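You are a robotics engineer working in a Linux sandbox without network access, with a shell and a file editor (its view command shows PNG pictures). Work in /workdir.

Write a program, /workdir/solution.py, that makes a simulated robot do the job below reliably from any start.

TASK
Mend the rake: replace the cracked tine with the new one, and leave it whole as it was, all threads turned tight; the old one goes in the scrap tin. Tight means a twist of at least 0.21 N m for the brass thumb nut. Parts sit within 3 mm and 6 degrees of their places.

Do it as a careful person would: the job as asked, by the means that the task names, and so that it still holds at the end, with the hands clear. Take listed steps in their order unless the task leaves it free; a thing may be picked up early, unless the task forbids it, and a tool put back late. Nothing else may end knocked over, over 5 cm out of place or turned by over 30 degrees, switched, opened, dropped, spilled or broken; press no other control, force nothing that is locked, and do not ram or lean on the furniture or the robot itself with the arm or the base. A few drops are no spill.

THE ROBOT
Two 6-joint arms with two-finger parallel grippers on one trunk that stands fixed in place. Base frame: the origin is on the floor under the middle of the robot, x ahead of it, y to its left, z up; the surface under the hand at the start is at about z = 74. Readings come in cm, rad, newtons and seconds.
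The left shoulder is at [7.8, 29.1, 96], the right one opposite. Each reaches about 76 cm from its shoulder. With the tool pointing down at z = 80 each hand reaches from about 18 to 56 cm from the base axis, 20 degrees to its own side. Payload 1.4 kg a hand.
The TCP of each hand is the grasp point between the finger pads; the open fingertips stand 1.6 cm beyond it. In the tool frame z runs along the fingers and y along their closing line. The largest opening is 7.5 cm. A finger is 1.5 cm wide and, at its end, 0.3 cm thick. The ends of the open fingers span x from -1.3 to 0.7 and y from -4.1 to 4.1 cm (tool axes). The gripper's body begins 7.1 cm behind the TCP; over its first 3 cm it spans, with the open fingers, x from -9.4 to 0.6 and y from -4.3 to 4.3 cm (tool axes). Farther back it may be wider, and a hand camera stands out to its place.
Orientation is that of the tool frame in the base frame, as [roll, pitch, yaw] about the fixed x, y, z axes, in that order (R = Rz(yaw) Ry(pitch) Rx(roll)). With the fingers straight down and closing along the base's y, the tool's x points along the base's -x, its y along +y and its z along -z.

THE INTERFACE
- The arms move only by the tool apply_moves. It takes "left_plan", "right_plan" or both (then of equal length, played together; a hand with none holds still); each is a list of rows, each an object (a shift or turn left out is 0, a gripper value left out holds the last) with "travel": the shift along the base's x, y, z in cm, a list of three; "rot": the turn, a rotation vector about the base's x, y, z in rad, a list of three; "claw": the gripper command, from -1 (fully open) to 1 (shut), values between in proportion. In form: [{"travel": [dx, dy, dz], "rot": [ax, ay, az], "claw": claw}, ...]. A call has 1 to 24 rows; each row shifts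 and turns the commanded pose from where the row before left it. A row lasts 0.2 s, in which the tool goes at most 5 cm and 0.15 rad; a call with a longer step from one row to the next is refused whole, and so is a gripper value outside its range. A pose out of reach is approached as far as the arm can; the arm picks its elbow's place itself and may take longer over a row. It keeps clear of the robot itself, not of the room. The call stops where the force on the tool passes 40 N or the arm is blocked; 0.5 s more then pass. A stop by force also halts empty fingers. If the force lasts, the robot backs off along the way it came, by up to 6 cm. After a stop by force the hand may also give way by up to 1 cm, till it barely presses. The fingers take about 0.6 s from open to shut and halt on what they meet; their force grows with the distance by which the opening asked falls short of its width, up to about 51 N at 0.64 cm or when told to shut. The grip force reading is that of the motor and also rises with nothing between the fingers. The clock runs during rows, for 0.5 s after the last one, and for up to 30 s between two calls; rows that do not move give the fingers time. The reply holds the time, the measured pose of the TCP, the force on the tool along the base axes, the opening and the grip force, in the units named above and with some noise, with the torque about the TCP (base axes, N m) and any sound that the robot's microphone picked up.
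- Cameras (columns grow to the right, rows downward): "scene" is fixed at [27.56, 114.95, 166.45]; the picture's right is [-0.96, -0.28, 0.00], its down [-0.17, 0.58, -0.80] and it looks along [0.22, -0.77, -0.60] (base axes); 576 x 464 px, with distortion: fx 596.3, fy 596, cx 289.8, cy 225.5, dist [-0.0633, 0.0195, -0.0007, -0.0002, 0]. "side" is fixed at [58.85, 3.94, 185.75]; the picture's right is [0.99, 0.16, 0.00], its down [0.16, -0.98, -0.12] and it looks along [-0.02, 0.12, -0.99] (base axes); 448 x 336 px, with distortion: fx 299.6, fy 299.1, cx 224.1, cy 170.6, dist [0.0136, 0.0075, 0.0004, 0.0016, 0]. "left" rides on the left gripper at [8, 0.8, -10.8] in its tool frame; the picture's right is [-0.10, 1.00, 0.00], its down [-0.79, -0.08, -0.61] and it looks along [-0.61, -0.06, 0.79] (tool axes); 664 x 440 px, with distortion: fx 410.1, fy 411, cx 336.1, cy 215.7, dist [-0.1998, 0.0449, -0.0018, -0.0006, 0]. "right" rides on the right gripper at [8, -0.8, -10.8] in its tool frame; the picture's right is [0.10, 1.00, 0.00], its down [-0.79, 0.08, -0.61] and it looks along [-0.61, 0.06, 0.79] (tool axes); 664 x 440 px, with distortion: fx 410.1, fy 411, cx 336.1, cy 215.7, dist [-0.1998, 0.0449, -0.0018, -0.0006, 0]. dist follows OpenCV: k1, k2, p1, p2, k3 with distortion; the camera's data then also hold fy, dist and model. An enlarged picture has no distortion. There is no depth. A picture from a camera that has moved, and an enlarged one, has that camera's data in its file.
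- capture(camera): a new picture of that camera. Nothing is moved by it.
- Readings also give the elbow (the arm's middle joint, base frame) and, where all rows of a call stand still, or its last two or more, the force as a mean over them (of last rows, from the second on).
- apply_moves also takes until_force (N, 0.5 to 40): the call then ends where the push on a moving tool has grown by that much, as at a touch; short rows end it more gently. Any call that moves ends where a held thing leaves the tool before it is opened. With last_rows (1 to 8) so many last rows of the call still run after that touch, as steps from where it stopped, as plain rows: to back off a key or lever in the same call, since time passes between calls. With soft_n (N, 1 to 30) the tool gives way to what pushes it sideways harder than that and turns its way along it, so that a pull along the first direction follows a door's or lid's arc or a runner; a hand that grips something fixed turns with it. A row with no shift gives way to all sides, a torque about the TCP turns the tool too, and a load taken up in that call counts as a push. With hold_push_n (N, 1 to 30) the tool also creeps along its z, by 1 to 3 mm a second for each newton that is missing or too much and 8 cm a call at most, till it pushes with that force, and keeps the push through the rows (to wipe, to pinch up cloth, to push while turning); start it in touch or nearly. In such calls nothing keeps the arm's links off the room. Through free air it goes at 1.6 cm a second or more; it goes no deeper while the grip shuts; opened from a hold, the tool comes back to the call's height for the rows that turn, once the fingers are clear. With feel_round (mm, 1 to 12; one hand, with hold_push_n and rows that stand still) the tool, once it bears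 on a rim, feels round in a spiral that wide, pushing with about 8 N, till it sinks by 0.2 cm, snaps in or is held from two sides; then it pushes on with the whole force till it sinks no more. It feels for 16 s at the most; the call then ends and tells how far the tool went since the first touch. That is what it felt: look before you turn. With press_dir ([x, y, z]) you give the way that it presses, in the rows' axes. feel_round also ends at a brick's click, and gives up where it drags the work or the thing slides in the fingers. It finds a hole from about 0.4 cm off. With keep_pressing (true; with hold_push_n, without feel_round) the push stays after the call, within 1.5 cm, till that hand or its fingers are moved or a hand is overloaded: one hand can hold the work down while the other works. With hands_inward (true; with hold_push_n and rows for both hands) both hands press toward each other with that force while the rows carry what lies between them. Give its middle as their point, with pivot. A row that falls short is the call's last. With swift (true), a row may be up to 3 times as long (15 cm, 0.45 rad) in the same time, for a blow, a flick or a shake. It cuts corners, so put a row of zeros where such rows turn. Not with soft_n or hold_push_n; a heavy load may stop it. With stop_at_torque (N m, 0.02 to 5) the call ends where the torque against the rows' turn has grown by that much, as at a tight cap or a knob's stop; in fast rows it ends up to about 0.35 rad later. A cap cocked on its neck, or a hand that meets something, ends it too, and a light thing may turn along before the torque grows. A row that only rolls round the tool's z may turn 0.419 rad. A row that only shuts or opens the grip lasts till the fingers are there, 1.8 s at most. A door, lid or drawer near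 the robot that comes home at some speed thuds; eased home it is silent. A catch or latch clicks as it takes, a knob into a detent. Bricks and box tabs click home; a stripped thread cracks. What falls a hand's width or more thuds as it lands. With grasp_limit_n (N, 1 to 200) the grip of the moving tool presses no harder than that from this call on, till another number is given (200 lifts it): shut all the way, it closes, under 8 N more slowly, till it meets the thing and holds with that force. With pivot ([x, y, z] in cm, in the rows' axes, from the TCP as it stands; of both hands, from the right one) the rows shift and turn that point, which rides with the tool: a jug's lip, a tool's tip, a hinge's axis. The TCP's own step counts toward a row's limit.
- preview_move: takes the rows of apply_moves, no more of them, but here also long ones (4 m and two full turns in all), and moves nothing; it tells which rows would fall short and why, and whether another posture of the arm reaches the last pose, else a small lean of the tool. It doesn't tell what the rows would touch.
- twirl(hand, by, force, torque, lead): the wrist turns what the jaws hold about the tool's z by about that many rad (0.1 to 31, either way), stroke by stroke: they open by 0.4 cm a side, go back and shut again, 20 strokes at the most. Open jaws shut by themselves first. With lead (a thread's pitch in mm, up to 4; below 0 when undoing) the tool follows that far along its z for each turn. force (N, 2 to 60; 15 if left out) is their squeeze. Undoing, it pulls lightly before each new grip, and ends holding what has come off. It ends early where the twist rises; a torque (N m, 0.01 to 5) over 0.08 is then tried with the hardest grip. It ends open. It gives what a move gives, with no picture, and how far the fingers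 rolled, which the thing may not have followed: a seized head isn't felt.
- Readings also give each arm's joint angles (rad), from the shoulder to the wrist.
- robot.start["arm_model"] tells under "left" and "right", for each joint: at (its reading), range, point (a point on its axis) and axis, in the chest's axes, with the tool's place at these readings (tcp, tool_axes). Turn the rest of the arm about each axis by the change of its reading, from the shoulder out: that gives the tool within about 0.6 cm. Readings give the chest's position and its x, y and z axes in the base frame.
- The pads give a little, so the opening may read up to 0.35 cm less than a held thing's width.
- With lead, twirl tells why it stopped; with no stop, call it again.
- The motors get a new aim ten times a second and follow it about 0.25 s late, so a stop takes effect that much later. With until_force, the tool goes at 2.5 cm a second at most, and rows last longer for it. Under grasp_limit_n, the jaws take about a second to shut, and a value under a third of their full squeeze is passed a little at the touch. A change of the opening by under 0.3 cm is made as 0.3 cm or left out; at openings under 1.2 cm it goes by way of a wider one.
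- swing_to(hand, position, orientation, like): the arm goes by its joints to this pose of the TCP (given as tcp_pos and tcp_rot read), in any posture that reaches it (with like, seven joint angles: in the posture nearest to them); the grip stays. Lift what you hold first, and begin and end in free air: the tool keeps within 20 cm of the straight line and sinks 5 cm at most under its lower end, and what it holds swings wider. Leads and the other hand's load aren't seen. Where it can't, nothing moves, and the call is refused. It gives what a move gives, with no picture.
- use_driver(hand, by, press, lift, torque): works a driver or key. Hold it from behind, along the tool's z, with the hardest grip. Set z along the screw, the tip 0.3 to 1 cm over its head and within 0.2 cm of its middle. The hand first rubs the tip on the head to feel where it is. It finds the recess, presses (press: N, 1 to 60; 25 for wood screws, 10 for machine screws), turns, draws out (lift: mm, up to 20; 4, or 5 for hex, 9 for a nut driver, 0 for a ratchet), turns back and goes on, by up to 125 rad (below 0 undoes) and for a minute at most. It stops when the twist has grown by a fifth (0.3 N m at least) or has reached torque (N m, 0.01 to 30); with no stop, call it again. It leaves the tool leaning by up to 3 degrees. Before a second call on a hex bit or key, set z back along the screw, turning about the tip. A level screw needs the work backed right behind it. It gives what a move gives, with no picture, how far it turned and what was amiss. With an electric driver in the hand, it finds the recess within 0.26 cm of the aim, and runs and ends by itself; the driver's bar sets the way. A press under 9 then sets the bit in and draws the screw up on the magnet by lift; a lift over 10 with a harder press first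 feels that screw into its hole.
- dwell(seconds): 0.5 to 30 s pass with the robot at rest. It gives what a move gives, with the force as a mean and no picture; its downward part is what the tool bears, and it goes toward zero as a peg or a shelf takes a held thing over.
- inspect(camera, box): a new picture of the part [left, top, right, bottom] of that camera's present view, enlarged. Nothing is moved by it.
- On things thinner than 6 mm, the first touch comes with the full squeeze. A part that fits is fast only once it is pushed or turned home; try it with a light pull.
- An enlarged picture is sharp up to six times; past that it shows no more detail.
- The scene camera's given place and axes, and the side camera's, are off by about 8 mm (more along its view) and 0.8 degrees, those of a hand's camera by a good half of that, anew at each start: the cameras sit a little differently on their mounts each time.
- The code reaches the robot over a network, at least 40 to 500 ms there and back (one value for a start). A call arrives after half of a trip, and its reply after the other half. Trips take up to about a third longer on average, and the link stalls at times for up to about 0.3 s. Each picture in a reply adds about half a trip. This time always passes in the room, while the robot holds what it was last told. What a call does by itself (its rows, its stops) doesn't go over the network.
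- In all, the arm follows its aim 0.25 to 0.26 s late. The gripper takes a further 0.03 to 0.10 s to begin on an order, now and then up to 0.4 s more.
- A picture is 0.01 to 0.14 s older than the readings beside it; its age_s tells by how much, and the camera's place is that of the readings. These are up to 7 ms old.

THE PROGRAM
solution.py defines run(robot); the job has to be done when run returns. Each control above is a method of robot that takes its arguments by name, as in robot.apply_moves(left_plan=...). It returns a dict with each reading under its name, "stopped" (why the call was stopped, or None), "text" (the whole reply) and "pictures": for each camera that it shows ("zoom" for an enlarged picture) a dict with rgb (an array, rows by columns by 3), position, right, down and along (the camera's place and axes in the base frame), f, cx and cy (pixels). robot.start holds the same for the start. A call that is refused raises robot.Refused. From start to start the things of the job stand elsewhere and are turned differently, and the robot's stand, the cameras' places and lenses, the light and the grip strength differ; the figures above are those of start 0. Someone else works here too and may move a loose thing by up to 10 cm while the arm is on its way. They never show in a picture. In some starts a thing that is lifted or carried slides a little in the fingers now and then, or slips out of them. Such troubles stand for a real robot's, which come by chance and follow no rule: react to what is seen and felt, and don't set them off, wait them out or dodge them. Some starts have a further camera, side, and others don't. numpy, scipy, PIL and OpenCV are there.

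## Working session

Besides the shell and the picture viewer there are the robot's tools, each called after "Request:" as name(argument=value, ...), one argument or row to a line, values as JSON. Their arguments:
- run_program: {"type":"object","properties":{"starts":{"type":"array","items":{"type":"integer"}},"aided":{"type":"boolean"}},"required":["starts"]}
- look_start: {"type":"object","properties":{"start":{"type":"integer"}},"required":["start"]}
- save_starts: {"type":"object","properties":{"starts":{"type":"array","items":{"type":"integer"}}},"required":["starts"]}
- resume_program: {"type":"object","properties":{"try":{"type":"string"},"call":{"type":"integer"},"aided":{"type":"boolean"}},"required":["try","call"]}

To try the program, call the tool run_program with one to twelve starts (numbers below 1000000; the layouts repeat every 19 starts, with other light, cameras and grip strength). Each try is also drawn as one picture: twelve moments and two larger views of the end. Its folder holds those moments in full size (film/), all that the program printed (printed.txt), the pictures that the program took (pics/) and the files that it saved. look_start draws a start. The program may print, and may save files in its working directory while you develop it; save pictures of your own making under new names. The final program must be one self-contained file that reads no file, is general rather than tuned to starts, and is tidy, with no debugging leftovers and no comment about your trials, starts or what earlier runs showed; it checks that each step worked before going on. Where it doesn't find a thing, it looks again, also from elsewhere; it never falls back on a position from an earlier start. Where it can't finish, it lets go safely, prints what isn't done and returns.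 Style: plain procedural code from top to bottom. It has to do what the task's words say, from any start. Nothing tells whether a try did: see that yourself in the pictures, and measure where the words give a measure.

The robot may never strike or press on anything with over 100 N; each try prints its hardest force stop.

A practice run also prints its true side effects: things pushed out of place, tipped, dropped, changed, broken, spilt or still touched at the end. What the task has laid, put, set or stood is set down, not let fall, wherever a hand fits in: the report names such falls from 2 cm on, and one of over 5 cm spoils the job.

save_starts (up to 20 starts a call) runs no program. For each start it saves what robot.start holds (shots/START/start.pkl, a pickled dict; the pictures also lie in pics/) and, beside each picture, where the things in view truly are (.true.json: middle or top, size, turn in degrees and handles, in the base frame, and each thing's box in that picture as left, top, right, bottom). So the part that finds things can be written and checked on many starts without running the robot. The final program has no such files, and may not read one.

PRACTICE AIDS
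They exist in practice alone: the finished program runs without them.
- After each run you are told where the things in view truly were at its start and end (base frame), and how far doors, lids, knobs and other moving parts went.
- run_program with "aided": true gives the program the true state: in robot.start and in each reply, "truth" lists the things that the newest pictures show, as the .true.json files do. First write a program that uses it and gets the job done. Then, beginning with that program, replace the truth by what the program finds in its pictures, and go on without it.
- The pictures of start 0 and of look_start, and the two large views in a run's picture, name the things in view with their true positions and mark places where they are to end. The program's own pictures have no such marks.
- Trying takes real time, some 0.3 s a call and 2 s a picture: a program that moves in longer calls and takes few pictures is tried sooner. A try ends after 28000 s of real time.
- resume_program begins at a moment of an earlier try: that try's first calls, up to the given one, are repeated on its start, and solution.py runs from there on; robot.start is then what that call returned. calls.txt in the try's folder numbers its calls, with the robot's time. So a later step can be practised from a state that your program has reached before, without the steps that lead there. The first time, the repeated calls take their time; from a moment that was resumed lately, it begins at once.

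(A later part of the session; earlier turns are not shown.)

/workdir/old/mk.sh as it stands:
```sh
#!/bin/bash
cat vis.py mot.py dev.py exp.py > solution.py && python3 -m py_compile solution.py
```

```bash
cd /workdir && wc -l src/* && cat mk.sh && cat src/0_head.py src/a_vis.py
```

```text
   14 src/0_head.py
  315 src/a_vis.py
  153 src/b_things.py
  300 src/c_arm.py
  351 src/d_look.py
  479 src/e_job.py
  122 src/z_dev.py
 1734 total
#!/bin/bash
# ./mk.sh final | ./mk.sh "dict(resume=('015_start0',123), until=4, shots=1)" [extra.py]
cd /workdir
if [ "$1" = final ]; then
  cat src/0_head.py src/[a-e]_*.py | grep -v '#DBG' > solution.py
else
  { cat src/0_head.py src/[a-e]_*.py src/z_dev.py $2; echo "DEV = ${1:-dict()}"; } > solution.py
fi
python3 -m py_compile solution.py && wc -l solution.py
"""Mends the rake: nuts and keeper bar off, cracked tine into the tin, new tine in, bar and nuts back on.

Lengths are in cm; poses are 4 x 4 matrices, in the base frame unless said otherwise.
"""
from functools import lru_cache
from itertools import combinations, groupby

import cv2
import numpy as np
from scipy.spatial import ConvexHull
from scipy.spatial.transform import Rotation

# ---------------------------------------------------------------- geometry

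UP = np.array([0.0, 0.0, 1.0])


def unit(v):
    return v / (np.linalg.norm(v, axis=-1, keepdims=True) + 1e-12)


def frame(p=(0, 0, 0), turn=(0, 0, 0)):
    T = np.eye(4)
    T[:3, :3] = Rotation.from_rotvec(turn).as_matrix()
    T[:3, 3] = p
    return T


def inv(T):
    return np.linalg.inv(T)


def carry(T, p):
    return np.asarray(p, float) @ T[:3, :3].T + T[:3, 3]


def turn_of(T):
    return Rotation.from_matrix(T[..., :3, :3]).as_rotvec()


def spin(degrees):
    return frame(turn=np.radians(degrees) * UP)


def tip(degrees):
    return frame(turn=(0, np.radians(degrees), 0))


def grasp_pose(point, yaw, lean, pad=(0, 0, 0)):
    """The tool leaning from straight down toward the heading yaw (degrees), with the point at pad (tool axes)."""
    return frame(point) @ spin(yaw) @ tip(180 - lean) @ frame(np.negative(pad))


def raised(T, height):
    return frame(height * UP) @ T


def offset(T, x):
    """The poses shifted by x[:3] and turned by x[3:] about their own origins."""
    T = np.array(T)
    T[..., :3, :3] = Rotation.from_rotvec(x[..., 3:]).as_matrix() @ T[..., :3, :3]
    T[..., :3, 3] += x[..., :3]
    return T


def difference(A, B):
    """The offset that takes the pose A to B."""
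    return np.r_[B[:3, 3] - A[:3, 3], turn_of(B @ inv(A))]


# ---------------------------------------------------------------- bodies made of convex solids

# Colour of each material as (log brightness, log red/green, log green/blue), relative to the bench.
TONES = {"wood": (0, 0, 0), "green": (-1.2, -0.7, -0.1), "orange": (0, 0.55, 0.6), "brass": (0, 0, 1.0),
         "steel": (0.1, -0.25, -0.45), "grey": (0, -0.3, -0.45), "red": (-0.7, 0.9, -0.4),
         "finger": (-1.1, -0.35, -0.6), "dark": (-2.0, -0.2, -0.2), "any": (0, 0, 0)}
NAMES = list(TONES)
TONE = np.array([TONES[n] for n in NAMES]) * [0.5, 1, 1]


def solid(points, material, sharp=True):
    points = np.array(points, float)
    hull = ConvexHull(points)
    planes = hull.equations
    ends, sides = [], []
    for i, (corners, beside) in enumerate(zip(hull.simplices, hull.neighbors)):
        for k, j in enumerate(beside):
            if j > i and planes[i, :3] @ planes[j, :3] < 0.99999:
                ends.append(points[np.delete(corners, k)])
                sides.append(planes[[i, j]])
    middle = points.mean(0)
    return dict(planes=np.unique(planes.round(6), axis=0), ends=np.array(ends), sides=np.array(sides),
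                material=NAMES.index(material), sharp=sharp, middle=middle, points=points,
                radius=np.linalg.norm(points - middle, axis=1).max())


def box(x, y, z, material, sharp=True):
    return solid([(a, b, c) for a in x for b in y for c in z], material, sharp)


def lathe(profile, material, x=0.0, y=0.0, sharp=True):
    a = np.arange(24) * np.pi / 12
    return solid([(x + r * c, y + r * s, z) for r, z in profile for c, s in zip(np.cos(a), np.sin(a))],
                 material, sharp)


def corners(solids):
    return np.vstack([s["points"] for s in solids])


def placed(solids, T):
    return [dict(s, planes=s["planes"] @ inv(T), sides=s["sides"] @ inv(T), ends=carry(T, s["ends"]),
                 points=carry(T, s["points"]), middle=carry(T, s["middle"])) for s in solids]


def distance(s, points):
    return (points @ s["planes"][:, :3].T + s["planes"][:, 3]).max(1)


def skin(s):
    """Points spread over the surface of a solid."""
    if "skin" not in s:
        steps = [np.linspace(a, b, int((b - a) / 0.6) + 2) for a, b in zip(s["points"].min(0), s["points"].max(0))]
        grid = np.stack(np.meshgrid(*steps), -1).reshape(-1, 3)
        edges = [np.linspace(a, b, int(np.linalg.norm(b - a) / 0.5) + 2) for a, b in s["ends"]]
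        points = np.vstack(edges + [grid[np.abs(distance(s, grid)) < 0.02]])
        s["skin"] = points[np.unique((points / 0.3).round(), axis=0, return_index=True)[1]]
    return s["skin"]


# ---------------------------------------------------------------- fitting a body's outline to a picture

def tones(rgb):
    light = np.log(rgb.astype(np.float32) + 12)
    return np.dstack([0.5 * light.mean(2), light[..., 0] - light[..., 1], light[..., 1] - light[..., 2]])


def make_view(pic, T):
    return dict(T=T, f=np.array([pic["f"], pic.get("fy", pic["f"])]), c=np.array([pic["cx"], pic["cy"]]) - 0.5,
                dist=np.array(pic.get("dist", np.zeros(5)), float), rgb=pic["rgb"], tones=tones(pic["rgb"]))


def project(view, points):
    q = carry(inv(view["T"]), points)
    x, y = (q[..., i] / np.maximum(q[..., 2], 0.1) for i in (0, 1))
    k1, k2, p1, p2, k3 = view["dist"]
    r = np.minimum(x * x + y * y, 1.6)
    g = 1 + r * (k1 + r * (k2 + r * k3))
    return np.stack([x * g + 2 * p1 * x * y + p2 * (r + 2 * x * x),
                     y * g + 2 * p2 * x * y + p1 * (r + 2 * y * y)], -1) * view["f"] + view["c"]


def rays(view, pixels):
    K = np.array([[view["f"][0], 0, view["c"][0]], [0, view["f"][1], view["c"][1]], [0, 0, 1]])
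    q = cv2.undistortPoints(np.array(pixels, float).reshape(-1, 1, 2), K, view["dist"])[:, 0]
    return unit(np.c_[q, np.ones(len(q))]) @ view["T"][:3, :3].T


def on_level(view, pixel, z):
    eye, way = view["T"][:3, 3], rays(view, pixel)[0]
    return eye + way * (z - eye[2]) / min(way[2], -0.01)


def in_picture(view, pixels, border=5):
    return ((pixels >= border) & (pixels < np.array(view["rgb"].shape[1::-1]) - border)).all(-1)


def silhouette(view, solids, T):
    mask = np.zeros(view["rgb"].shape[:2], np.uint8)
    for s in solids:
        pixels = np.clip(project(view, carry(T, s["points"])), -3000, 3000)
        cv2.fillConvexPoly(mask, cv2.convexHull(pixels.round().astype(np.int32)), 1)
    return mask


def first_hit(eye, ways, bodies):
    """For each ray: the number of the solid that it meets first, its material and its distance."""
    depth = np.full(len(ways), np.inf)
    which = np.full(len(ways), -1)
    material = np.zeros(len(ways), int)
    n = 0
    for solids, T in bodies:
        o, d = carry(inv(T), eye), ways @ T[:3, :3]
        for s in solids:
            m = s["middle"] - o
            near = np.flatnonzero(m @ m - (d @ m) ** 2 < s["radius"] ** 2)
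            slope = d[near] @ s["planes"][:, :3].T
            t = -(s["planes"][:, :3] @ o + s["planes"][:, 3]) / np.where(slope == 0, 1e-12, slope)
            enter = np.where(slope < 0, t, 0).max(1, initial=0)
            hit = (enter < np.where(slope >= 0, t, np.inf).min(1, initial=np.inf)) & (enter < depth[near])
            depth[near[hit]], which[near[hit]], material[near[hit]] = enter[hit], n, s["material"]
            n += 1
    return which, material, depth


def outline(view, solids, T, others, spacing=4.0):
    """Visible outline points of a body: place (body axes), outward normal (pixels), colour step, weight, solid."""
    eye = view["T"][:3, 3]
    o = carry(inv(T), eye)
    found = []
    for n, s in enumerate(solids):
        facing = s["sides"][..., :3] @ o + s["sides"][..., 3] > 0
        rim = (facing[:, 0] != facing[:, 1]) & s["sharp"]
        for (a, b), side in zip(s["ends"][rim], s["sides"][rim]):
            normal = unit(np.cross(b - a, a - o))
            normal *= np.sign(normal @ (side[0, :3] + side[1, :3]))
            length = np.linalg.norm(np.cross(unit(a - o), unit(b - o))) * view["f"][0] / spacing
            length /= 3 if np.linalg.norm(b - a) > 10 else 1.5 if np.linalg.norm(b - a) > 1.5 else 1
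            count = int(min(length, 150)) + 1
            at = a + np.outer((np.arange(count) + 0.5) / count, b - a)
            found.append(np.c_[at, np.tile([*normal, min(1, length / count), n], (count, 1))])
    found = np.vstack(found)
    p, out = carry(T, found[:, :3]), found[:, 3:6] @ T[:3, :3].T
    u = project(view, p)
    seen = in_picture(view, u) & ((p - eye) @ view["T"][:3, 2] > 2)
    found, p, out, u = found[seen], p[seen], out[seen], u[seen]
    bodies = [(solids, T)] + list(others)
    own, inside, _ = first_hit(eye, unit(p - 0.04 * out - eye), bodies)
    _, outside, behind = first_hit(eye, unit(p + 0.06 * out - eye), bodies)
    step = TONE[inside] - TONE[outside]
    vague = (inside == NAMES.index("any")) != (outside == NAMES.index("any"))
    good = (own == found[:, 7]) & (vague | (np.linalg.norm(step, axis=1) > 0.15))
    good &= behind > np.linalg.norm(p - eye, axis=1) - 1.0
    step = unit(step) * ~vague[:, None]
    along = unit(project(view, p + 0.01 * np.cross(out, unit(p - eye))) - u)
    normal = np.c_[along[:, 1], -along[:, 0]]
    normal *= np.sign(((project(view, p + 0.01 * out) - u) * normal).sum(1))[:, None]
    return dict(at=found[good, :3], normal=normal[good], step=step[good], weight=found[good, 6],
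                part=found[good, 7].astype(int), scale=view["f"][0] / np.linalg.norm(p[good] - eye, axis=1))


def sample(view, kind, blur, pixels):
    if (kind, blur) not in view:
        view[kind, blur] = cv2.GaussianBlur(view[kind].astype(np.float32), (0, 0), blur)
    pixels = pixels.astype(np.float32)
    return cv2.remap(view[kind, blur], pixels[..., 0], pixels[..., 1], cv2.INTER_LINEAR,
                     borderMode=cv2.BORDER_REPLICATE)


def find_edges(view, u, rim, reach):
    """For each outline point: how far along its normal the expected edge lies, and how clear it is."""
    offsets = np.arange(-int(np.max(reach)) - 2, int(np.max(reach)) + 3)
    grid = u[:, None] + offsets[None, :, None] * rim["normal"][:, None]
    tone, rgb = sample(view, "tones", 1.0, grid), sample(view, "rgb", 0.8, grid)
    drop = 2 * (tone[:, :-2] - tone[:, 2:])
    strength = np.where(rim["step"].any(1)[:, None], np.einsum("nkc,nc->nk", drop, rim["step"]),
                        0.6 * np.linalg.norm(drop, axis=2))
    a, b, c = strength[:, :-2], strength[:, 1:-1], strength[:, 2:]
    far = np.abs(offsets[2:-2]) / np.reshape(reach, (-1, 1))
    merit = np.where((b >= a) & (b > c) & (b > 0.08) & (far <= 1), np.abs(b) ** 0.7 * np.exp(-far ** 2), 0)
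    i, k = np.arange(len(u)), merit.argmax(1)
    edge = offsets[k + 2].astype(float)
    change = (np.diff(rgb, axis=1) ** 2).sum(2) + 1e-3
    between = offsets[1:] - 0.5
    for _ in range(3):
        w = change * np.exp(-0.5 * ((between - edge[:, None]) / 1.3) ** 2)
        edge = w @ between / w.sum(1)
    return edge, np.clip(b[i, k] / 0.3, 0, 1) * (merit[i, k] > 0)


def nudged(T, x, about):
    return frame(about + x[:3], x[3:]) @ frame(-about) @ T


def project_nudged(view, points, xs, about):
    turns = Rotation.from_rotvec(xs[:, 3:]).as_matrix()
    return project(view, (points - about) @ turns.transpose(0, 2, 1) + (about + xs[:, :3])[:, None])


def likely_shifts(view, rim, T0, prior, about, spread):
    """Nudges that slide the outline onto the right colour steps, the best first."""
    rng = np.random.default_rng(1)
    weight = rim["weight"] * rim["step"].any(1) + 1e-6
    pick = rng.choice(len(weight), 200, p=weight / weight.sum())
    points, normal, step = carry(T0, rim["at"][pick]), rim["normal"][pick], rim["step"][pick]
    scale = np.median(rim["scale"])
    u = project_nudged(view, points, np.vstack([np.zeros(6), 1e-4 * np.eye(6)]), about)
    J = ((u[1:] - u[0]) / 1e-4 / scale).reshape(6, -1)
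    cover = np.linalg.inv(prior + J @ J.T / len(points) / spread ** 2)
    count = int(np.clip(1500 * spread, 300, 3000))
    xs = rng.multivariate_normal(np.zeros(6), cover, count) * rng.uniform(0, 1, (count, 1)) ** 0.5
    u = project_nudged(view, points, xs, about)
    gap = max(1.5, min(0.4 * spread, 0.35) * scale)
    blur = float(np.ceil(gap / 2))
    drop = sample(view, "tones", blur, u - gap * normal) - sample(view, "tones", blur, u + gap * normal)
    score = np.tanh((drop * step).sum(2) / 0.35).mean(1) - 0.004 * ((xs @ prior) * xs).sum(1)
    return xs[np.argsort(-score)[:4]]


def settle(view, rim, T0, x, prior, about, widths):
    """Draws the outline onto the edges near it, within each of the widths (cm) in turn."""
    points = carry(T0, rim["at"])
    for width in widths:
        reach = np.maximum(4, width * rim["scale"])
        u = project_nudged(view, points, x[None], about)[0]
        edge, trust = find_edges(view, u, rim, reach)
        goal = (u * rim["normal"]).sum(1) + edge
        wide = width > 0.2
        tolerance = reach / 2 if wide else np.maximum(0.8, reach / 4)
        weight = rim["weight"] * trust * (rim["step"].any(1) | (not wide))
        for loose in (2, 1, 1):
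            u = project_nudged(view, points, x + np.vstack([np.zeros(6), 1e-4 * np.eye(6)]), about)
            place = (u * rim["normal"]).sum(2)
            J, miss = (place[1:] - place[0]).T / 1e-4, goal - place[0]
            w = weight / (1 + (miss / tolerance / loose) ** 2) / (tolerance * (1 if wide else 2)) ** 2
            info = J.T @ (J * w[:, None])
            x = x + np.linalg.solve(info + prior, J.T @ (w * miss) - prior @ x)
    met = (trust > 0.3) & (np.abs(miss) < np.maximum(1.3, 0.04 * rim["scale"]))
    return dict(T=nudged(T0, x, about), x=x, info=info, share=rim["weight"] @ met / rim["weight"].sum(),
                count=rim["weight"] @ met, rim=rim, met=met)


def fit(view, solids, T0, others, slack, about, spread=0.5):
    """Pose of a body whose outline best matches the picture, near T0; share is the part of it that matches."""
    prior = np.diag(1 / np.square(slack)) if np.ndim(slack) == 1 else slack
    best = nothing = dict(T=T0, share=0.0, count=0, info=np.zeros((6, 6)), x=np.zeros(6))
    rim = outline(view, solids, T0, others)
    if len(rim["at"]) < 12:
        return nothing
    if spread:
        widths = [w for w in (0.9, 0.6, 0.6, 0.4, 0.4, 0.25, 0.25, 0.15, 0.1) if w <= max(spread, 0.15)]
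        tries = [settle(view, rim, T0, x, prior, about, widths[n:] or [0.1])
                 for n, x in enumerate([np.zeros(6), *likely_shifts(view, rim, T0, prior, about, spread)])]
        best = max(tries, key=lambda t: t["share"] - 0.003 * t["x"] @ prior @ t["x"])
        rim = outline(view, solids, best["T"], others)
        if len(rim["at"]) < 12:
            return nothing
    widths = [0.4, 0.25] if spread > 0.8 else []
    return settle(view, rim, T0, best["x"], prior, about, widths + [0.15, 0.1, 0.08, 0.08])
```

```bash
cd /workdir && cat src/b_things.py src/c_arm.py
```

```text
# ---------------------------------------------------------------- the rake, its parts and the hand

BENCH = 74.0
# In the rake's own axes: the origin on the bench under the head's middle, x along the handle.
HOLES = [2.8 * k for k in range(-2, 3)]
STUDS = [-10.0, 10.0]
TINE_SEATS = [frame((0, y, 1.8)) for y in HOLES]
BAR_SEAT = frame((0, 0, 3.5)) @ spin(-90)
NUT_SEATS = [frame((0, y, 4.3)) for y in STUDS]
THREAD = 0.8  # how far a nut travels on its stud

HEAD = [box((-1.9, 1.9), (-12, 12), (1.02, 3.0), "green"),
        box((1.9, 9), (-1.4, 1.4), (1, 3.3), "green", False), box((9, 33), (-1.6, 1.6), (1, 4.4), "any", False),
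        box((-4, 4), (-14, 14), (0, 1.01), "wood", False)]
HEAD += [lathe([(0.36, 1.02), (0.36, 1.1), (0.22, 1.25)], "steel", x, y) for x in (-2.8, 2.8) for y in (-12.8, 12.8)]
HEAD += [lathe([(0.47, 3.0), (0.47, 3.01)], "dark", 0, y) for y in HOLES]
HEAD += [lathe([(0.9, 3.0), (0.9, 3.5)], "green", 0, y) for y in STUDS]
HEAD += [lathe([(0.395, 3.5), (0.395, 5.44), (0.3, 5.6)], "steel", 0, y) for y in STUDS]


def tine_model(colour):
    return [lathe([(0.55, 1.7), (0.54, 5.22), (0.265, 7.82), (0.12, 7.99)], colour),
            lathe([(0.95, 1.2), (0.95, 1.7)], colour), lathe([(0.32, 0.02), (0.455, 0.18), (0.455, 1.2)], colour)]


def tin_model():
    half = [(7.45, -3.2), (7.45, 3.2), (7.1, 3.85), (6.45, 4.2), (-6.45, 4.2), (-7.1, 3.85)]
    rim = np.vstack([half, np.negative(half)])
    section = [(0, 3.0), (0.25, 3.0), (0.3, 0.0), (0.55, 0.0)]
    walls = [solid([(*(p - inset * np.sign(p)), z) for p in pair for inset, z in section], "red")
             for pair in zip(rim, np.roll(rim, 1, 0))]
    return walls + [solid([(*(p - 0.3 * np.sign(p)), z) for p in rim for z in (0, 0.4)], "red")]


def nut_way(lean):
    return grasp_pose((0, 0, 1.2), 0, lean, (-0.2, 0, 1.1))


# Each kind of thing is gripped across its y axis, and has:
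#   area     what it may cover in a picture (cm2)
#   share    how much of its outline has to match
#   spins    the turns about its z axis that leave it alike
#   rests    the tilts and rolls (degrees) at which it may come to lie
#   lays     the tilts at which it may be put down, with their costs
#   grips    the tool's poses on it, with their costs
#   open, shut, width   the openings to ask for round it and on it, and the one to expect when it is held
#   play, clear   how far it can be off its seat on the rake sideways, and how far it has to rise to come free
ROUND = range(0, 360, 10)
NUT = dict(model=[lathe([(0.9, 0.0), (0.9, 0.7)], "brass"), lathe([(1.47, 0.7), (1.47, 1.61), (1.38, 1.7)], "brass"),
                  lathe([(0.425, 1.7), (0.425, 1.71)], "dark"), lathe([(0.425, -0.01), (0.425, 0.0)], "dark")],
           colour="brass", middle=(0, 0, 1.1), area=(1.5, 16), share=0.75, spins=ROUND,
           rests=[(tilt, 0) for tilt in (0, 25, 50, 90, 125, 155, 180)],
           lays={0: 0, 12: 2, 24: 4, 50: 9, 90: 11, 100: 12},
           grips=[(abs(lean - 20) / 10, nut_way(lean)) for lean in range(-160, 200, 10)],
           open=3.9, shut=2.05, width=2.88, play=0.35, clear=2.3)
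BAR = dict(model=[box((-12, 12), (-1.6, 1.6), (0, 0.78), "any"), box((-12, 12), (-1.6, 1.6), (0.78, 0.8), "steel")]
           + [lathe([(0.65, 0.8), (0.65, 0.81)], "any", x, 0) for x in HOLES]
           + [lathe([(0.5, 0.8), (0.5, 0.81)], "any", x, 0) for x in STUDS],
           colour="grey", middle=(0, 0, 0.4), area=(12, 170), share=0.7, spins=(0, 180),
           rests=[(0, 0), (12, 0), (25, 0), (0, 30), (0, 60)], lays={0: 0, 6: 3},
           grips=[(abs(lean - 28) / 10 + abs(x) + abs(depth - 1.4) * 10, grasp_pose((x, 0, 0.4), 0, lean, (0, 0, depth)))
                  for lean in range(-12, 60, 8) for x in (-4, -2, 0, 2, 4) for depth in (1.4, 1.55)],
           open=4.8, shut=2.3, width=3.15, play=1.2, clear=7.3)
TINE = dict(model=tine_model("orange"), colour="orange", middle=(0, 0, 3.7), area=(2, 20), share=0.65, spins=ROUND,
            rests=[(tilt, 0) for tilt in (0, 25, 55, 75, 96, 115)], lays={96: 0, 80: 1.5, 68: 3, 56: 4, 45: 5, 30: 7},
            grips=[(abs(lean - 45) / 10 + cost, grasp_pose((0, 0, 4.8), 0, lean, pad)) for lean in range(-123, 146, 6)
                   for cost, pad in ((0, (-0.3, 0, 0.6)), (0.5, (-0.1, 0, 1.1)))],
            open=2.4, shut=0.0, width=1.0, play=1.6, clear=2.3)
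CRACKED_TINE = dict(TINE, model=tine_model("grey"), colour="grey", share=0.55)
TIN = dict(model=tin_model(), colour="red", middle=(0, 0, 1.5), area=(30, 220), share=0.4, spins=(0, 180),
           rests=[(0, 0)])
BLOCK = dict(model=[box((-2.3, 17.3), (-2.5, 2.5), (0, 2), "wood")], colour="wood")

# A finger's cross-sections from its tip back: z, front x, back x, thickness.
FINGER = [(1.6, 0.42, -0.34, 0.22), (1.48, 0.63, -0.6, 0.25), (1.11, 0.57, -1.01, 0.38), (-0.94, 0.56, -2.57, 0.73),
          (-2.1, 0.61, -3.64, 1.13), (-4.2, 0.6, -5.4, 2.06)]
PALM = box((-9.4, 0.8), (-6.2, 6.2), (-10, -4.0), "finger", False)


@lru_cache(None)
def fingers(width, margin=0.0):
    solids = []
    for side in (-1, 1):
        cuts = [[(x, side * (width / 2 + y), z + margin) for x, y in
                 [(front + margin, -margin), (front + margin, thick + margin), (back - margin, -margin),
                  (back - margin, min(thick, 0.4) + margin)]] for z, front, back, thick in FINGER]
        solids += [solid(sum(cuts[a:b], []), "finger") for a, b in ((0, 3), (2, 4), (3, 5), (4, 6))]
    return solids


@lru_cache(None)
def hand_model(width):
    """Fingers, their bases, the gripper's body, the wrist, and the camera on its stalk."""
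    boxes = [((back, 0.7), (side * width / 2, side * (width / 2 + 2.1)), (-7.1, end))
             for side in (-1, 1) for back, end in ((-6.0, -4.2), (-9.4, -5.5))]
    boxes += [((-9.4, 0.7), (-4.5, 4.5), (-10, -7.1)), ((-7.4, -1.4), (-3, 3), (-22, -10)),
              ((-2, 7), (-1.5, 1.5), (-13.2, -11.6)), ((6.8, 10.2), (-2, 2), (-14, -10.6))]
    return fingers(width) + [box(*sides, "finger") for sides in boxes]


# What is known so far. Each thing has a pose T and a place: "rake", "loose", "lost", or the hand that holds it.
S = {}


class Trouble(Exception):
    """Something has not gone as it should."""


def add_thing(name, kind, seat=None, place="rake"):
    seat = None if seat is None else S["rake"] @ seat
    S["things"].append(dict(kind, name=name, seat=seat, T=seat if place == "rake" else None, place=place))
    return S["things"][-1]


def middle(thing):
    return carry(thing["T"], thing["middle"])


def off_seat(thing):
    """How far the thing's middle is from its place on the rake: sideways and upward."""
    way = middle(thing) - carry(thing["seat"], thing["middle"])
    return np.linalg.norm(way[:2]), way[2]


def seated(thing):
    return thing["place"] == "rake" and off_seat(thing)[1] < 0.35 and thing["T"][2, 2] > np.cos(np.radians(4))


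def note_pose(thing, T):
    """Records where the thing has been seen at rest."""
    thing.update(T=T, place="loose")
    if thing["seat"] is not None:
        sideways, upward = off_seat(thing)
        if sideways < thing["play"] and -0.6 < upward < thing["clear"] and T[2, 2] > 0.85:
            thing["place"] = "rake"


def at_rest(thing, heading, tilt, roll=0):
    """The thing's pose at those angles with its middle over the origin and its lowest point level with it."""
    R = spin(heading) @ tip(tilt) @ frame(turn=(np.radians(roll), 0, 0))
    return frame(-np.r_[carry(R, thing["middle"])[:2], carry(R, corners(thing["model"]))[:, 2].min()]) @ R


def held(hand):
    return next((thing for thing in S["things"] if thing["place"] == hand), None)


def bodies(but=None):
    """The rake and the things at rest whose poses are known."""
    rake = [] if S["rake"] is None else [(HEAD, S["rake"])]
    return rake + [(t["model"], t["T"]) for t in S["things"] if t["place"] in ("rake", "loose") and t is not but]


# ---------------------------------------------------------------- where the hands truly are

HANDS = ("left", "right")
SIDE = {"left": 1, "right": -1}
# The readings miss the tool's true pose by offsets (cm, rad) of these sizes: lasting and passing ones in the joints,
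# one in the place taken for the rake, and one in the camera's seat. Each sight of the rake tells more about them.
OFFSETS = np.repeat([0.027, 0.003, 0.8, 0.009, 0.1, 0.005], [6, 6, 3, 3, 3, 3])
PASSING = np.arange(24) // 6 == 1


def arm_of(start, hand):
    model = start["arm_model"][hand]
    real = np.flatnonzero(np.any(model["axis"], axis=1))
    chest, T = frame(start["chest position"]), frame(model["tcp"])
    chest[:3, :3], T[:3, :3] = (Rotation.from_matrix(np.transpose(axes)).as_matrix()
                                for axes in (start["chest axes"], model["tool_axes"]))
    low, high = np.array(model["range"])[real].T
    return dict(real=real, at=np.array(model["at"])[real], low=np.where(low > 0, 0.2, low), high=high, tool=chest @ T,
                axis=unit(np.array(model["axis"])[real]) @ chest[:3, :3].T, point=carry(chest, model["point"])[real],
                offsets=np.zeros(24), doubt=np.diag(OFFSETS ** 2), sighted=np.zeros(6))


def arm_poses(arm, joints):
    """For rows of joint angles: the tool's poses, the joints' axes and points on them."""
    T = np.tile(np.eye(4), (len(joints), 1, 1))
    axes, points = [], []
    for axis, point, angle in zip(arm["axis"], arm["point"], (joints - arm["at"]).T):
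        axes.append(T[:, :3, :3] @ axis)
        points.append(T[:, :3, :3] @ point + T[:, :3, 3])
        link = np.tile(np.eye(4), (len(joints), 1, 1))
        link[:, :3, :3] = Rotation.from_rotvec(np.outer(angle, axis)).as_matrix()
        link[:, :3, 3] = point - link[:, :3, :3] @ point
        T = T @ link
    return T @ arm["tool"], np.stack(axes, 1), np.stack(points, 1)


def solve(hand, poses):
    """Joint angles for the poses, and how far (rad) they keep from their limits: below zero is out of reach."""
    arm, poses = S["arm"][hand], offset(poses, -S["error"][hand])
    joints = np.tile(np.r_[arm["at"][:-1], 0], (len(poses), 1))
    for _ in range(25):
        T, axes, points = arm_poses(arm, joints)
        left = np.c_[(poses - T)[:, :3, 3] / 25, turn_of(poses @ inv(T))]
        J = np.concatenate([np.cross(axes, T[:, None, :3, 3] - points) / 25, axes], 2)
        change = np.linalg.solve(J @ J.transpose(0, 2, 1) + 0.003 * np.eye(6), J @ left[..., None])[..., 0]
        joints = np.clip(joints + np.clip(change, -0.4, 0.4), arm["low"], arm["high"])
    return joints, np.minimum(joints - arm["low"], arm["high"] - joints).min(1) - 5 * np.linalg.norm(left, axis=1)


def levers(arm, joints):
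    """For rows of joint angles: how each of the offsets shifts and turns the tool."""
    T, axes, points = arm_poses(arm, joints)
    at, own = T[:, None, :3, 3], T[:, :3, :3].transpose(0, 2, 1)
    none, fixed = 0 * own, 0 * own + np.eye(3)
    shifts = [np.cross(axes, at - points)] * 2 + [fixed, np.cross(fixed, at - (45, 0, BENCH)), own, none]
    return np.dstack([np.hstack(shifts), np.hstack([axes, axes, none, fixed, none, own])])


def errors(hand, joints):
    return S["arm"][hand]["offsets"] @ levers(S["arm"][hand], joints)


def joint_angles(hand):
    return np.array(S["now"][hand + "_joint angles"])[S["arm"][hand]["real"]]


def note_errors():
    S["error"] = {hand: errors(hand, joint_angles(hand)[None])[0] for hand in HANDS}


def lapse(hand):
    """Forgets the passing offsets, the more the farther the arm has moved since its last sight of the rake."""
    arm, joints = S["arm"][hand], joint_angles(hand)
    kept = np.where(PASSING, 0.9 * np.exp(-8 * np.sum((joints - arm["sighted"]) ** 2)), 1)
    arm.update(offsets=kept * arm["offsets"], sighted=joints,
               doubt=np.outer(kept, kept) * arm["doubt"] + np.diag((1 - kept ** 2) * OFFSETS ** 2))
    note_errors()


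def learn(hand, joints, change, info):
    """Takes in that the tool's error at these joint angles was seen to differ by that much, with that certainty."""
    arm = S["arm"][hand]
    lever = levers(arm, joints[None])[0]
    link = arm["doubt"] @ lever
    arm["offsets"] = arm["offsets"] + link @ np.linalg.solve(lever.T @ link, change)
    arm["doubt"] = arm["doubt"] - link @ np.linalg.solve(np.eye(6) + info @ lever.T @ link, info @ link.T)
    note_errors()


def reading(hand):
    T = frame(S["now"][hand + "_tcp_pos"])
    T[:3, :3] = Rotation.from_euler("xyz", S["now"][hand + "_tcp_rot"]).as_matrix()
    return T


def tool(hand):
    return offset(reading(hand), S["error"][hand])


def as_read(hand, poses):
    """What the readings will be with the tool truly at these poses."""
    return offset(poses, -errors(hand, solve(hand, poses)[0]))


# ---------------------------------------------------------------- moving the arms

FRICTION = np.array([0.1, 0.1, 0.25])
MOST_LEAD = np.array([0.5, 0.5, 1.6, 0.03, 0.03, 0.03])
STILL = [{}, {}]


def call(name, **arguments):
    try:
        reply = getattr(S["robot"], name)(**arguments)
    except S["robot"].Refused as refusal:
        raise Trouble(str(refusal))
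    if "left_tcp_pos" in reply:
        S["now"] = reply
        note_errors()
    return reply


def opening(hand):
    return S["now"][hand + "_grip_width"]


def lead(hand):
    """How far the commanded pose lies ahead of the tool."""
    return difference(reading(hand), S["aim"][hand])


def claw(width):
    return {"claw": float(np.clip(1 - width / 3.75, -1, 1))}


def rows_along(poses, step=2.5, turn=0.14):
    rows = []
    for A, B in zip(poses, poses[1:]):
        x = difference(A, B)
        n = int(max(np.linalg.norm(x[:3]) / step, np.linalg.norm(x[3:]) / turn)) + 1
        rows += [{"travel": x[:3] / n, "rot": x[3:] / n}] * n
    return rows


def play(hand, rows, **options):
    """Runs the rows, keeps track of the commanded pose, and notices a stop or a lost load."""
    steps = np.array([[*row.get("travel", (0, 0, 0)), *row.get("rot", (0, 0, 0))] for row in rows], float)
    grain = np.repeat([0.01, 0.001], 3)
    steps = np.diff((steps.cumsum(0) / grain).round() * grain, axis=0, prepend=0).round(3)
    rows = [dict(row, travel=step[:3].tolist(), rot=step[3:].tolist()) for row, step in zip(rows, steps)]
    for i in range(0, len(rows), 24):
        reply = call("apply_moves", **{hand + "_plan": rows[i:i + 24]}, **options)
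        for step in steps[i:i + 24]:
            S["aim"][hand] = offset(S["aim"][hand], step)
        short = "out of reach" in reply["text"]
        if reply["stopped"] or short:
            S["aim"][hand] = reading(hand)
        thing = held(hand)
        if thing and opening(hand) < thing["shut"] + 0.3:
            thing.update(place="lost", T=tool(hand) @ thing["grip"])
            raise Trouble("the %s slipped out of the fingers" % thing["name"])
        if reply["stopped"] and "stop_at_torque" in options:
            break
        if reply["stopped"] or short:
            raise Trouble(reply["stopped"] or "a pose was out of reach")
    return reply


def move(hand, *poses, step=2.5):
    play(hand, rows_along([S["aim"][hand], *as_read(hand, poses)], step))


def shift(hand, by, step=1.0):
    play(hand, rows_along([np.eye(4), frame(by)], step))


def steer(hand, x):
    """Moves the commanded pose on by the offset x, but never far ahead of the tool."""
    ahead = np.clip(lead(hand) + x, -MOST_LEAD - abs(x), MOST_LEAD + abs(x))
    play(hand, rows_along([S["aim"][hand], offset(reading(hand), ahead)], 0.6, 0.05) + STILL)


def miss(hand, T, point):
    return carry(T, point) - carry(tool(hand), point)


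def home_in(hand, T, point=(0, 0, 0), within=0.08, angle=0.02, tries=10):
    """Creeps on against the joints' friction till the point (tool axes) is where the pose T has it."""
    before = np.full(3, np.inf)
    for n in range(tries):
        way, turn = miss(hand, T, point), turn_of(T @ inv(tool(hand)))
        turn *= np.linalg.norm(turn) > angle and n < tries - 3
        off = np.abs(way) > within * np.array([1, 1, 1.5])
        off[2] &= way[2] > 0 or lead(hand)[2] > -0.7
        if not off.any() and not turn.any():
            break
        stuck = off & (np.abs(way - before) < 0.3 * np.abs(way))
        push = 0.8 * way * (1, 1, off[2]) + stuck * np.sign(way) * FRICTION - np.cross(turn, tool(hand)[:3, :3] @ point)
        steer(hand, np.r_[push, turn])
        before = way
        show(hand, '     home', miss(hand, T, point), np.degrees(turn))  #DBG
    if np.linalg.norm(miss(hand, T, point)) > 1.0:
        raise Trouble("the hand did not get to its place")


def lower(hand, T, point, push=0.6, fine=False):
    """Lowers the point (tool axes) toward its place at T till the tool lags by push; gives the height left."""
    lag = -0.8
    for _ in range(50):
        way, turn = miss(hand, T, point), turn_of(T @ inv(tool(hand)))
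        if lag > push or way[2] > 1.0:
            break
        step = 0.25 if fine and lag < 0.2 and lag > -0.1 else np.clip(-way[2] / 3, 0.4, 0.9)
        steer(hand, np.r_[0.7 * way[:2] * (lag < 0.2), -step, 0.4 * turn])
        sunk = miss(hand, T, point)[2] - way[2]
        lag = 0 if sunk > 0.6 * step else lag + step - sunk
        show(hand, '    lower', step, sunk, lag, miss(hand, T, point))  #DBG
    return -miss(hand, T, point)[2]


def relax(hand):
    """Takes the pressure off whatever the tool bears on."""
    play(hand, rows_along([S["aim"][hand], reading(hand)], 0.6))


# ---------------------------------------------------------------- reach and clearance

def obstacles(but=None):
    return np.vstack([np.zeros(3)] + [carry(T, skin(s)) for solids, T in bodies(but) for s in solids])


def clearance(solids, poses, points, floor):
    """The least gap that the solids keep at these poses from the points, the robot's stand and (thrice) the floor."""
    gap, own = 3.0, corners(solids)
    for T in poses:
        near, ends = carry(inv(T), points), carry(T, own)
        near = near[((near > own.min(0) - gap) & (near < own.max(0) + gap)).all(1)]
        gap = min(gap, 3 * (ends[:, 2].min() - floor), np.maximum(ends[:, 0] - 18.5, ends[:, 2] - 91).min())
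        for s in solids:
            close = near[((near - s["middle"]) ** 2).sum(1) < (s["radius"] + 1.5) ** 2]
            gap = distance(s, close).min(initial=gap)
    return gap


def choose(hands, costs, poses, width, but=None, room=1.0):
    """The best hand and option, or None. Each option has a cost and a few poses to reach in the clear.

    After a trouble the costs are shuffled a little, so that another way gets its turn.
    """
    if not len(poses):
        return None
    poses, points, ranked, best = np.array(poses), obstacles(but), [], None
    costs = costs + 0.7 * S["troubles"] * S["dice"].random(len(costs))
    for rank, hand in enumerate(hands):
        margins = solve(hand, poses.reshape(-1, 4, 4))[1].reshape(len(poses), -1).min(1)
        ranked += [(cost + 2 * rank + 15 * max(0, 0.25 - margin), hand, n)
                   for n, (cost, margin) in enumerate(zip(costs, margins)) if margin > 0.04]
    for cost, hand, n in sorted(ranked):
        if best and cost >= best[0]:
            break
        gap = clearance(hand_model(round(width, 1)), poses[n], points, BENCH - 0.35)
        cost += 8 * max(0, room - gap)
        if gap > 0.05 and (not best or cost < best[0]):
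            best = cost, hand, n
    return best and best[1:]


def rest_pose(hand):
    return grasp_pose((30, 38 * SIDE[hand], 94), -15 * SIDE[hand], 10)


def glide(hand, goal):
    """Goes to the goal by an even turn of the joints, as low as the things in between allow."""
    start, thing, points = tool(hand), held(hand), obstacles()
    solids = hand_model(round(opening(hand), 1)) + (placed(thing["model"], thing["grip"]) if thing else [])
    lowest, routes = min(start[2, 3], goal[2, 3]), []
    for level in lowest + np.array([0, 1, 2, 3, 4.5, 6, 8, 10, 12, 15, 18]):
        ends = [raised(T, max(0, level - T[2, 3])) for T in (start, goal)]
        joints = solve(hand, ends)[0]
        joints = np.linspace(*joints, int(np.abs(joints[1] - joints[0]).max() / 0.045) + 3)
        route = offset(arm_poses(S["arm"][hand], joints)[0], errors(hand, joints))
        routes.append((clearance(solids, route, points, BENCH + 2.3), route))
        if routes[-1][0] > 1.2:
            break
    route = max(routes, key=lambda r: r[0])[1]
    sag = np.clip(lead(hand)[2], 0, 1.2) if thing else 0
    move(hand, *raised(np.array([*route, goal]), sag), step=2.5 if thing else 4)


def park(hand):
    if np.linalg.norm(miss(hand, rest_pose(hand), np.zeros(3))) > 5:
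        glide(hand, rest_pose(hand))


def travel(hand, goal):
    park(HANDS[1 - HANDS.index(hand)])
    S["busy"] = hand
    glide(hand, goal)
```

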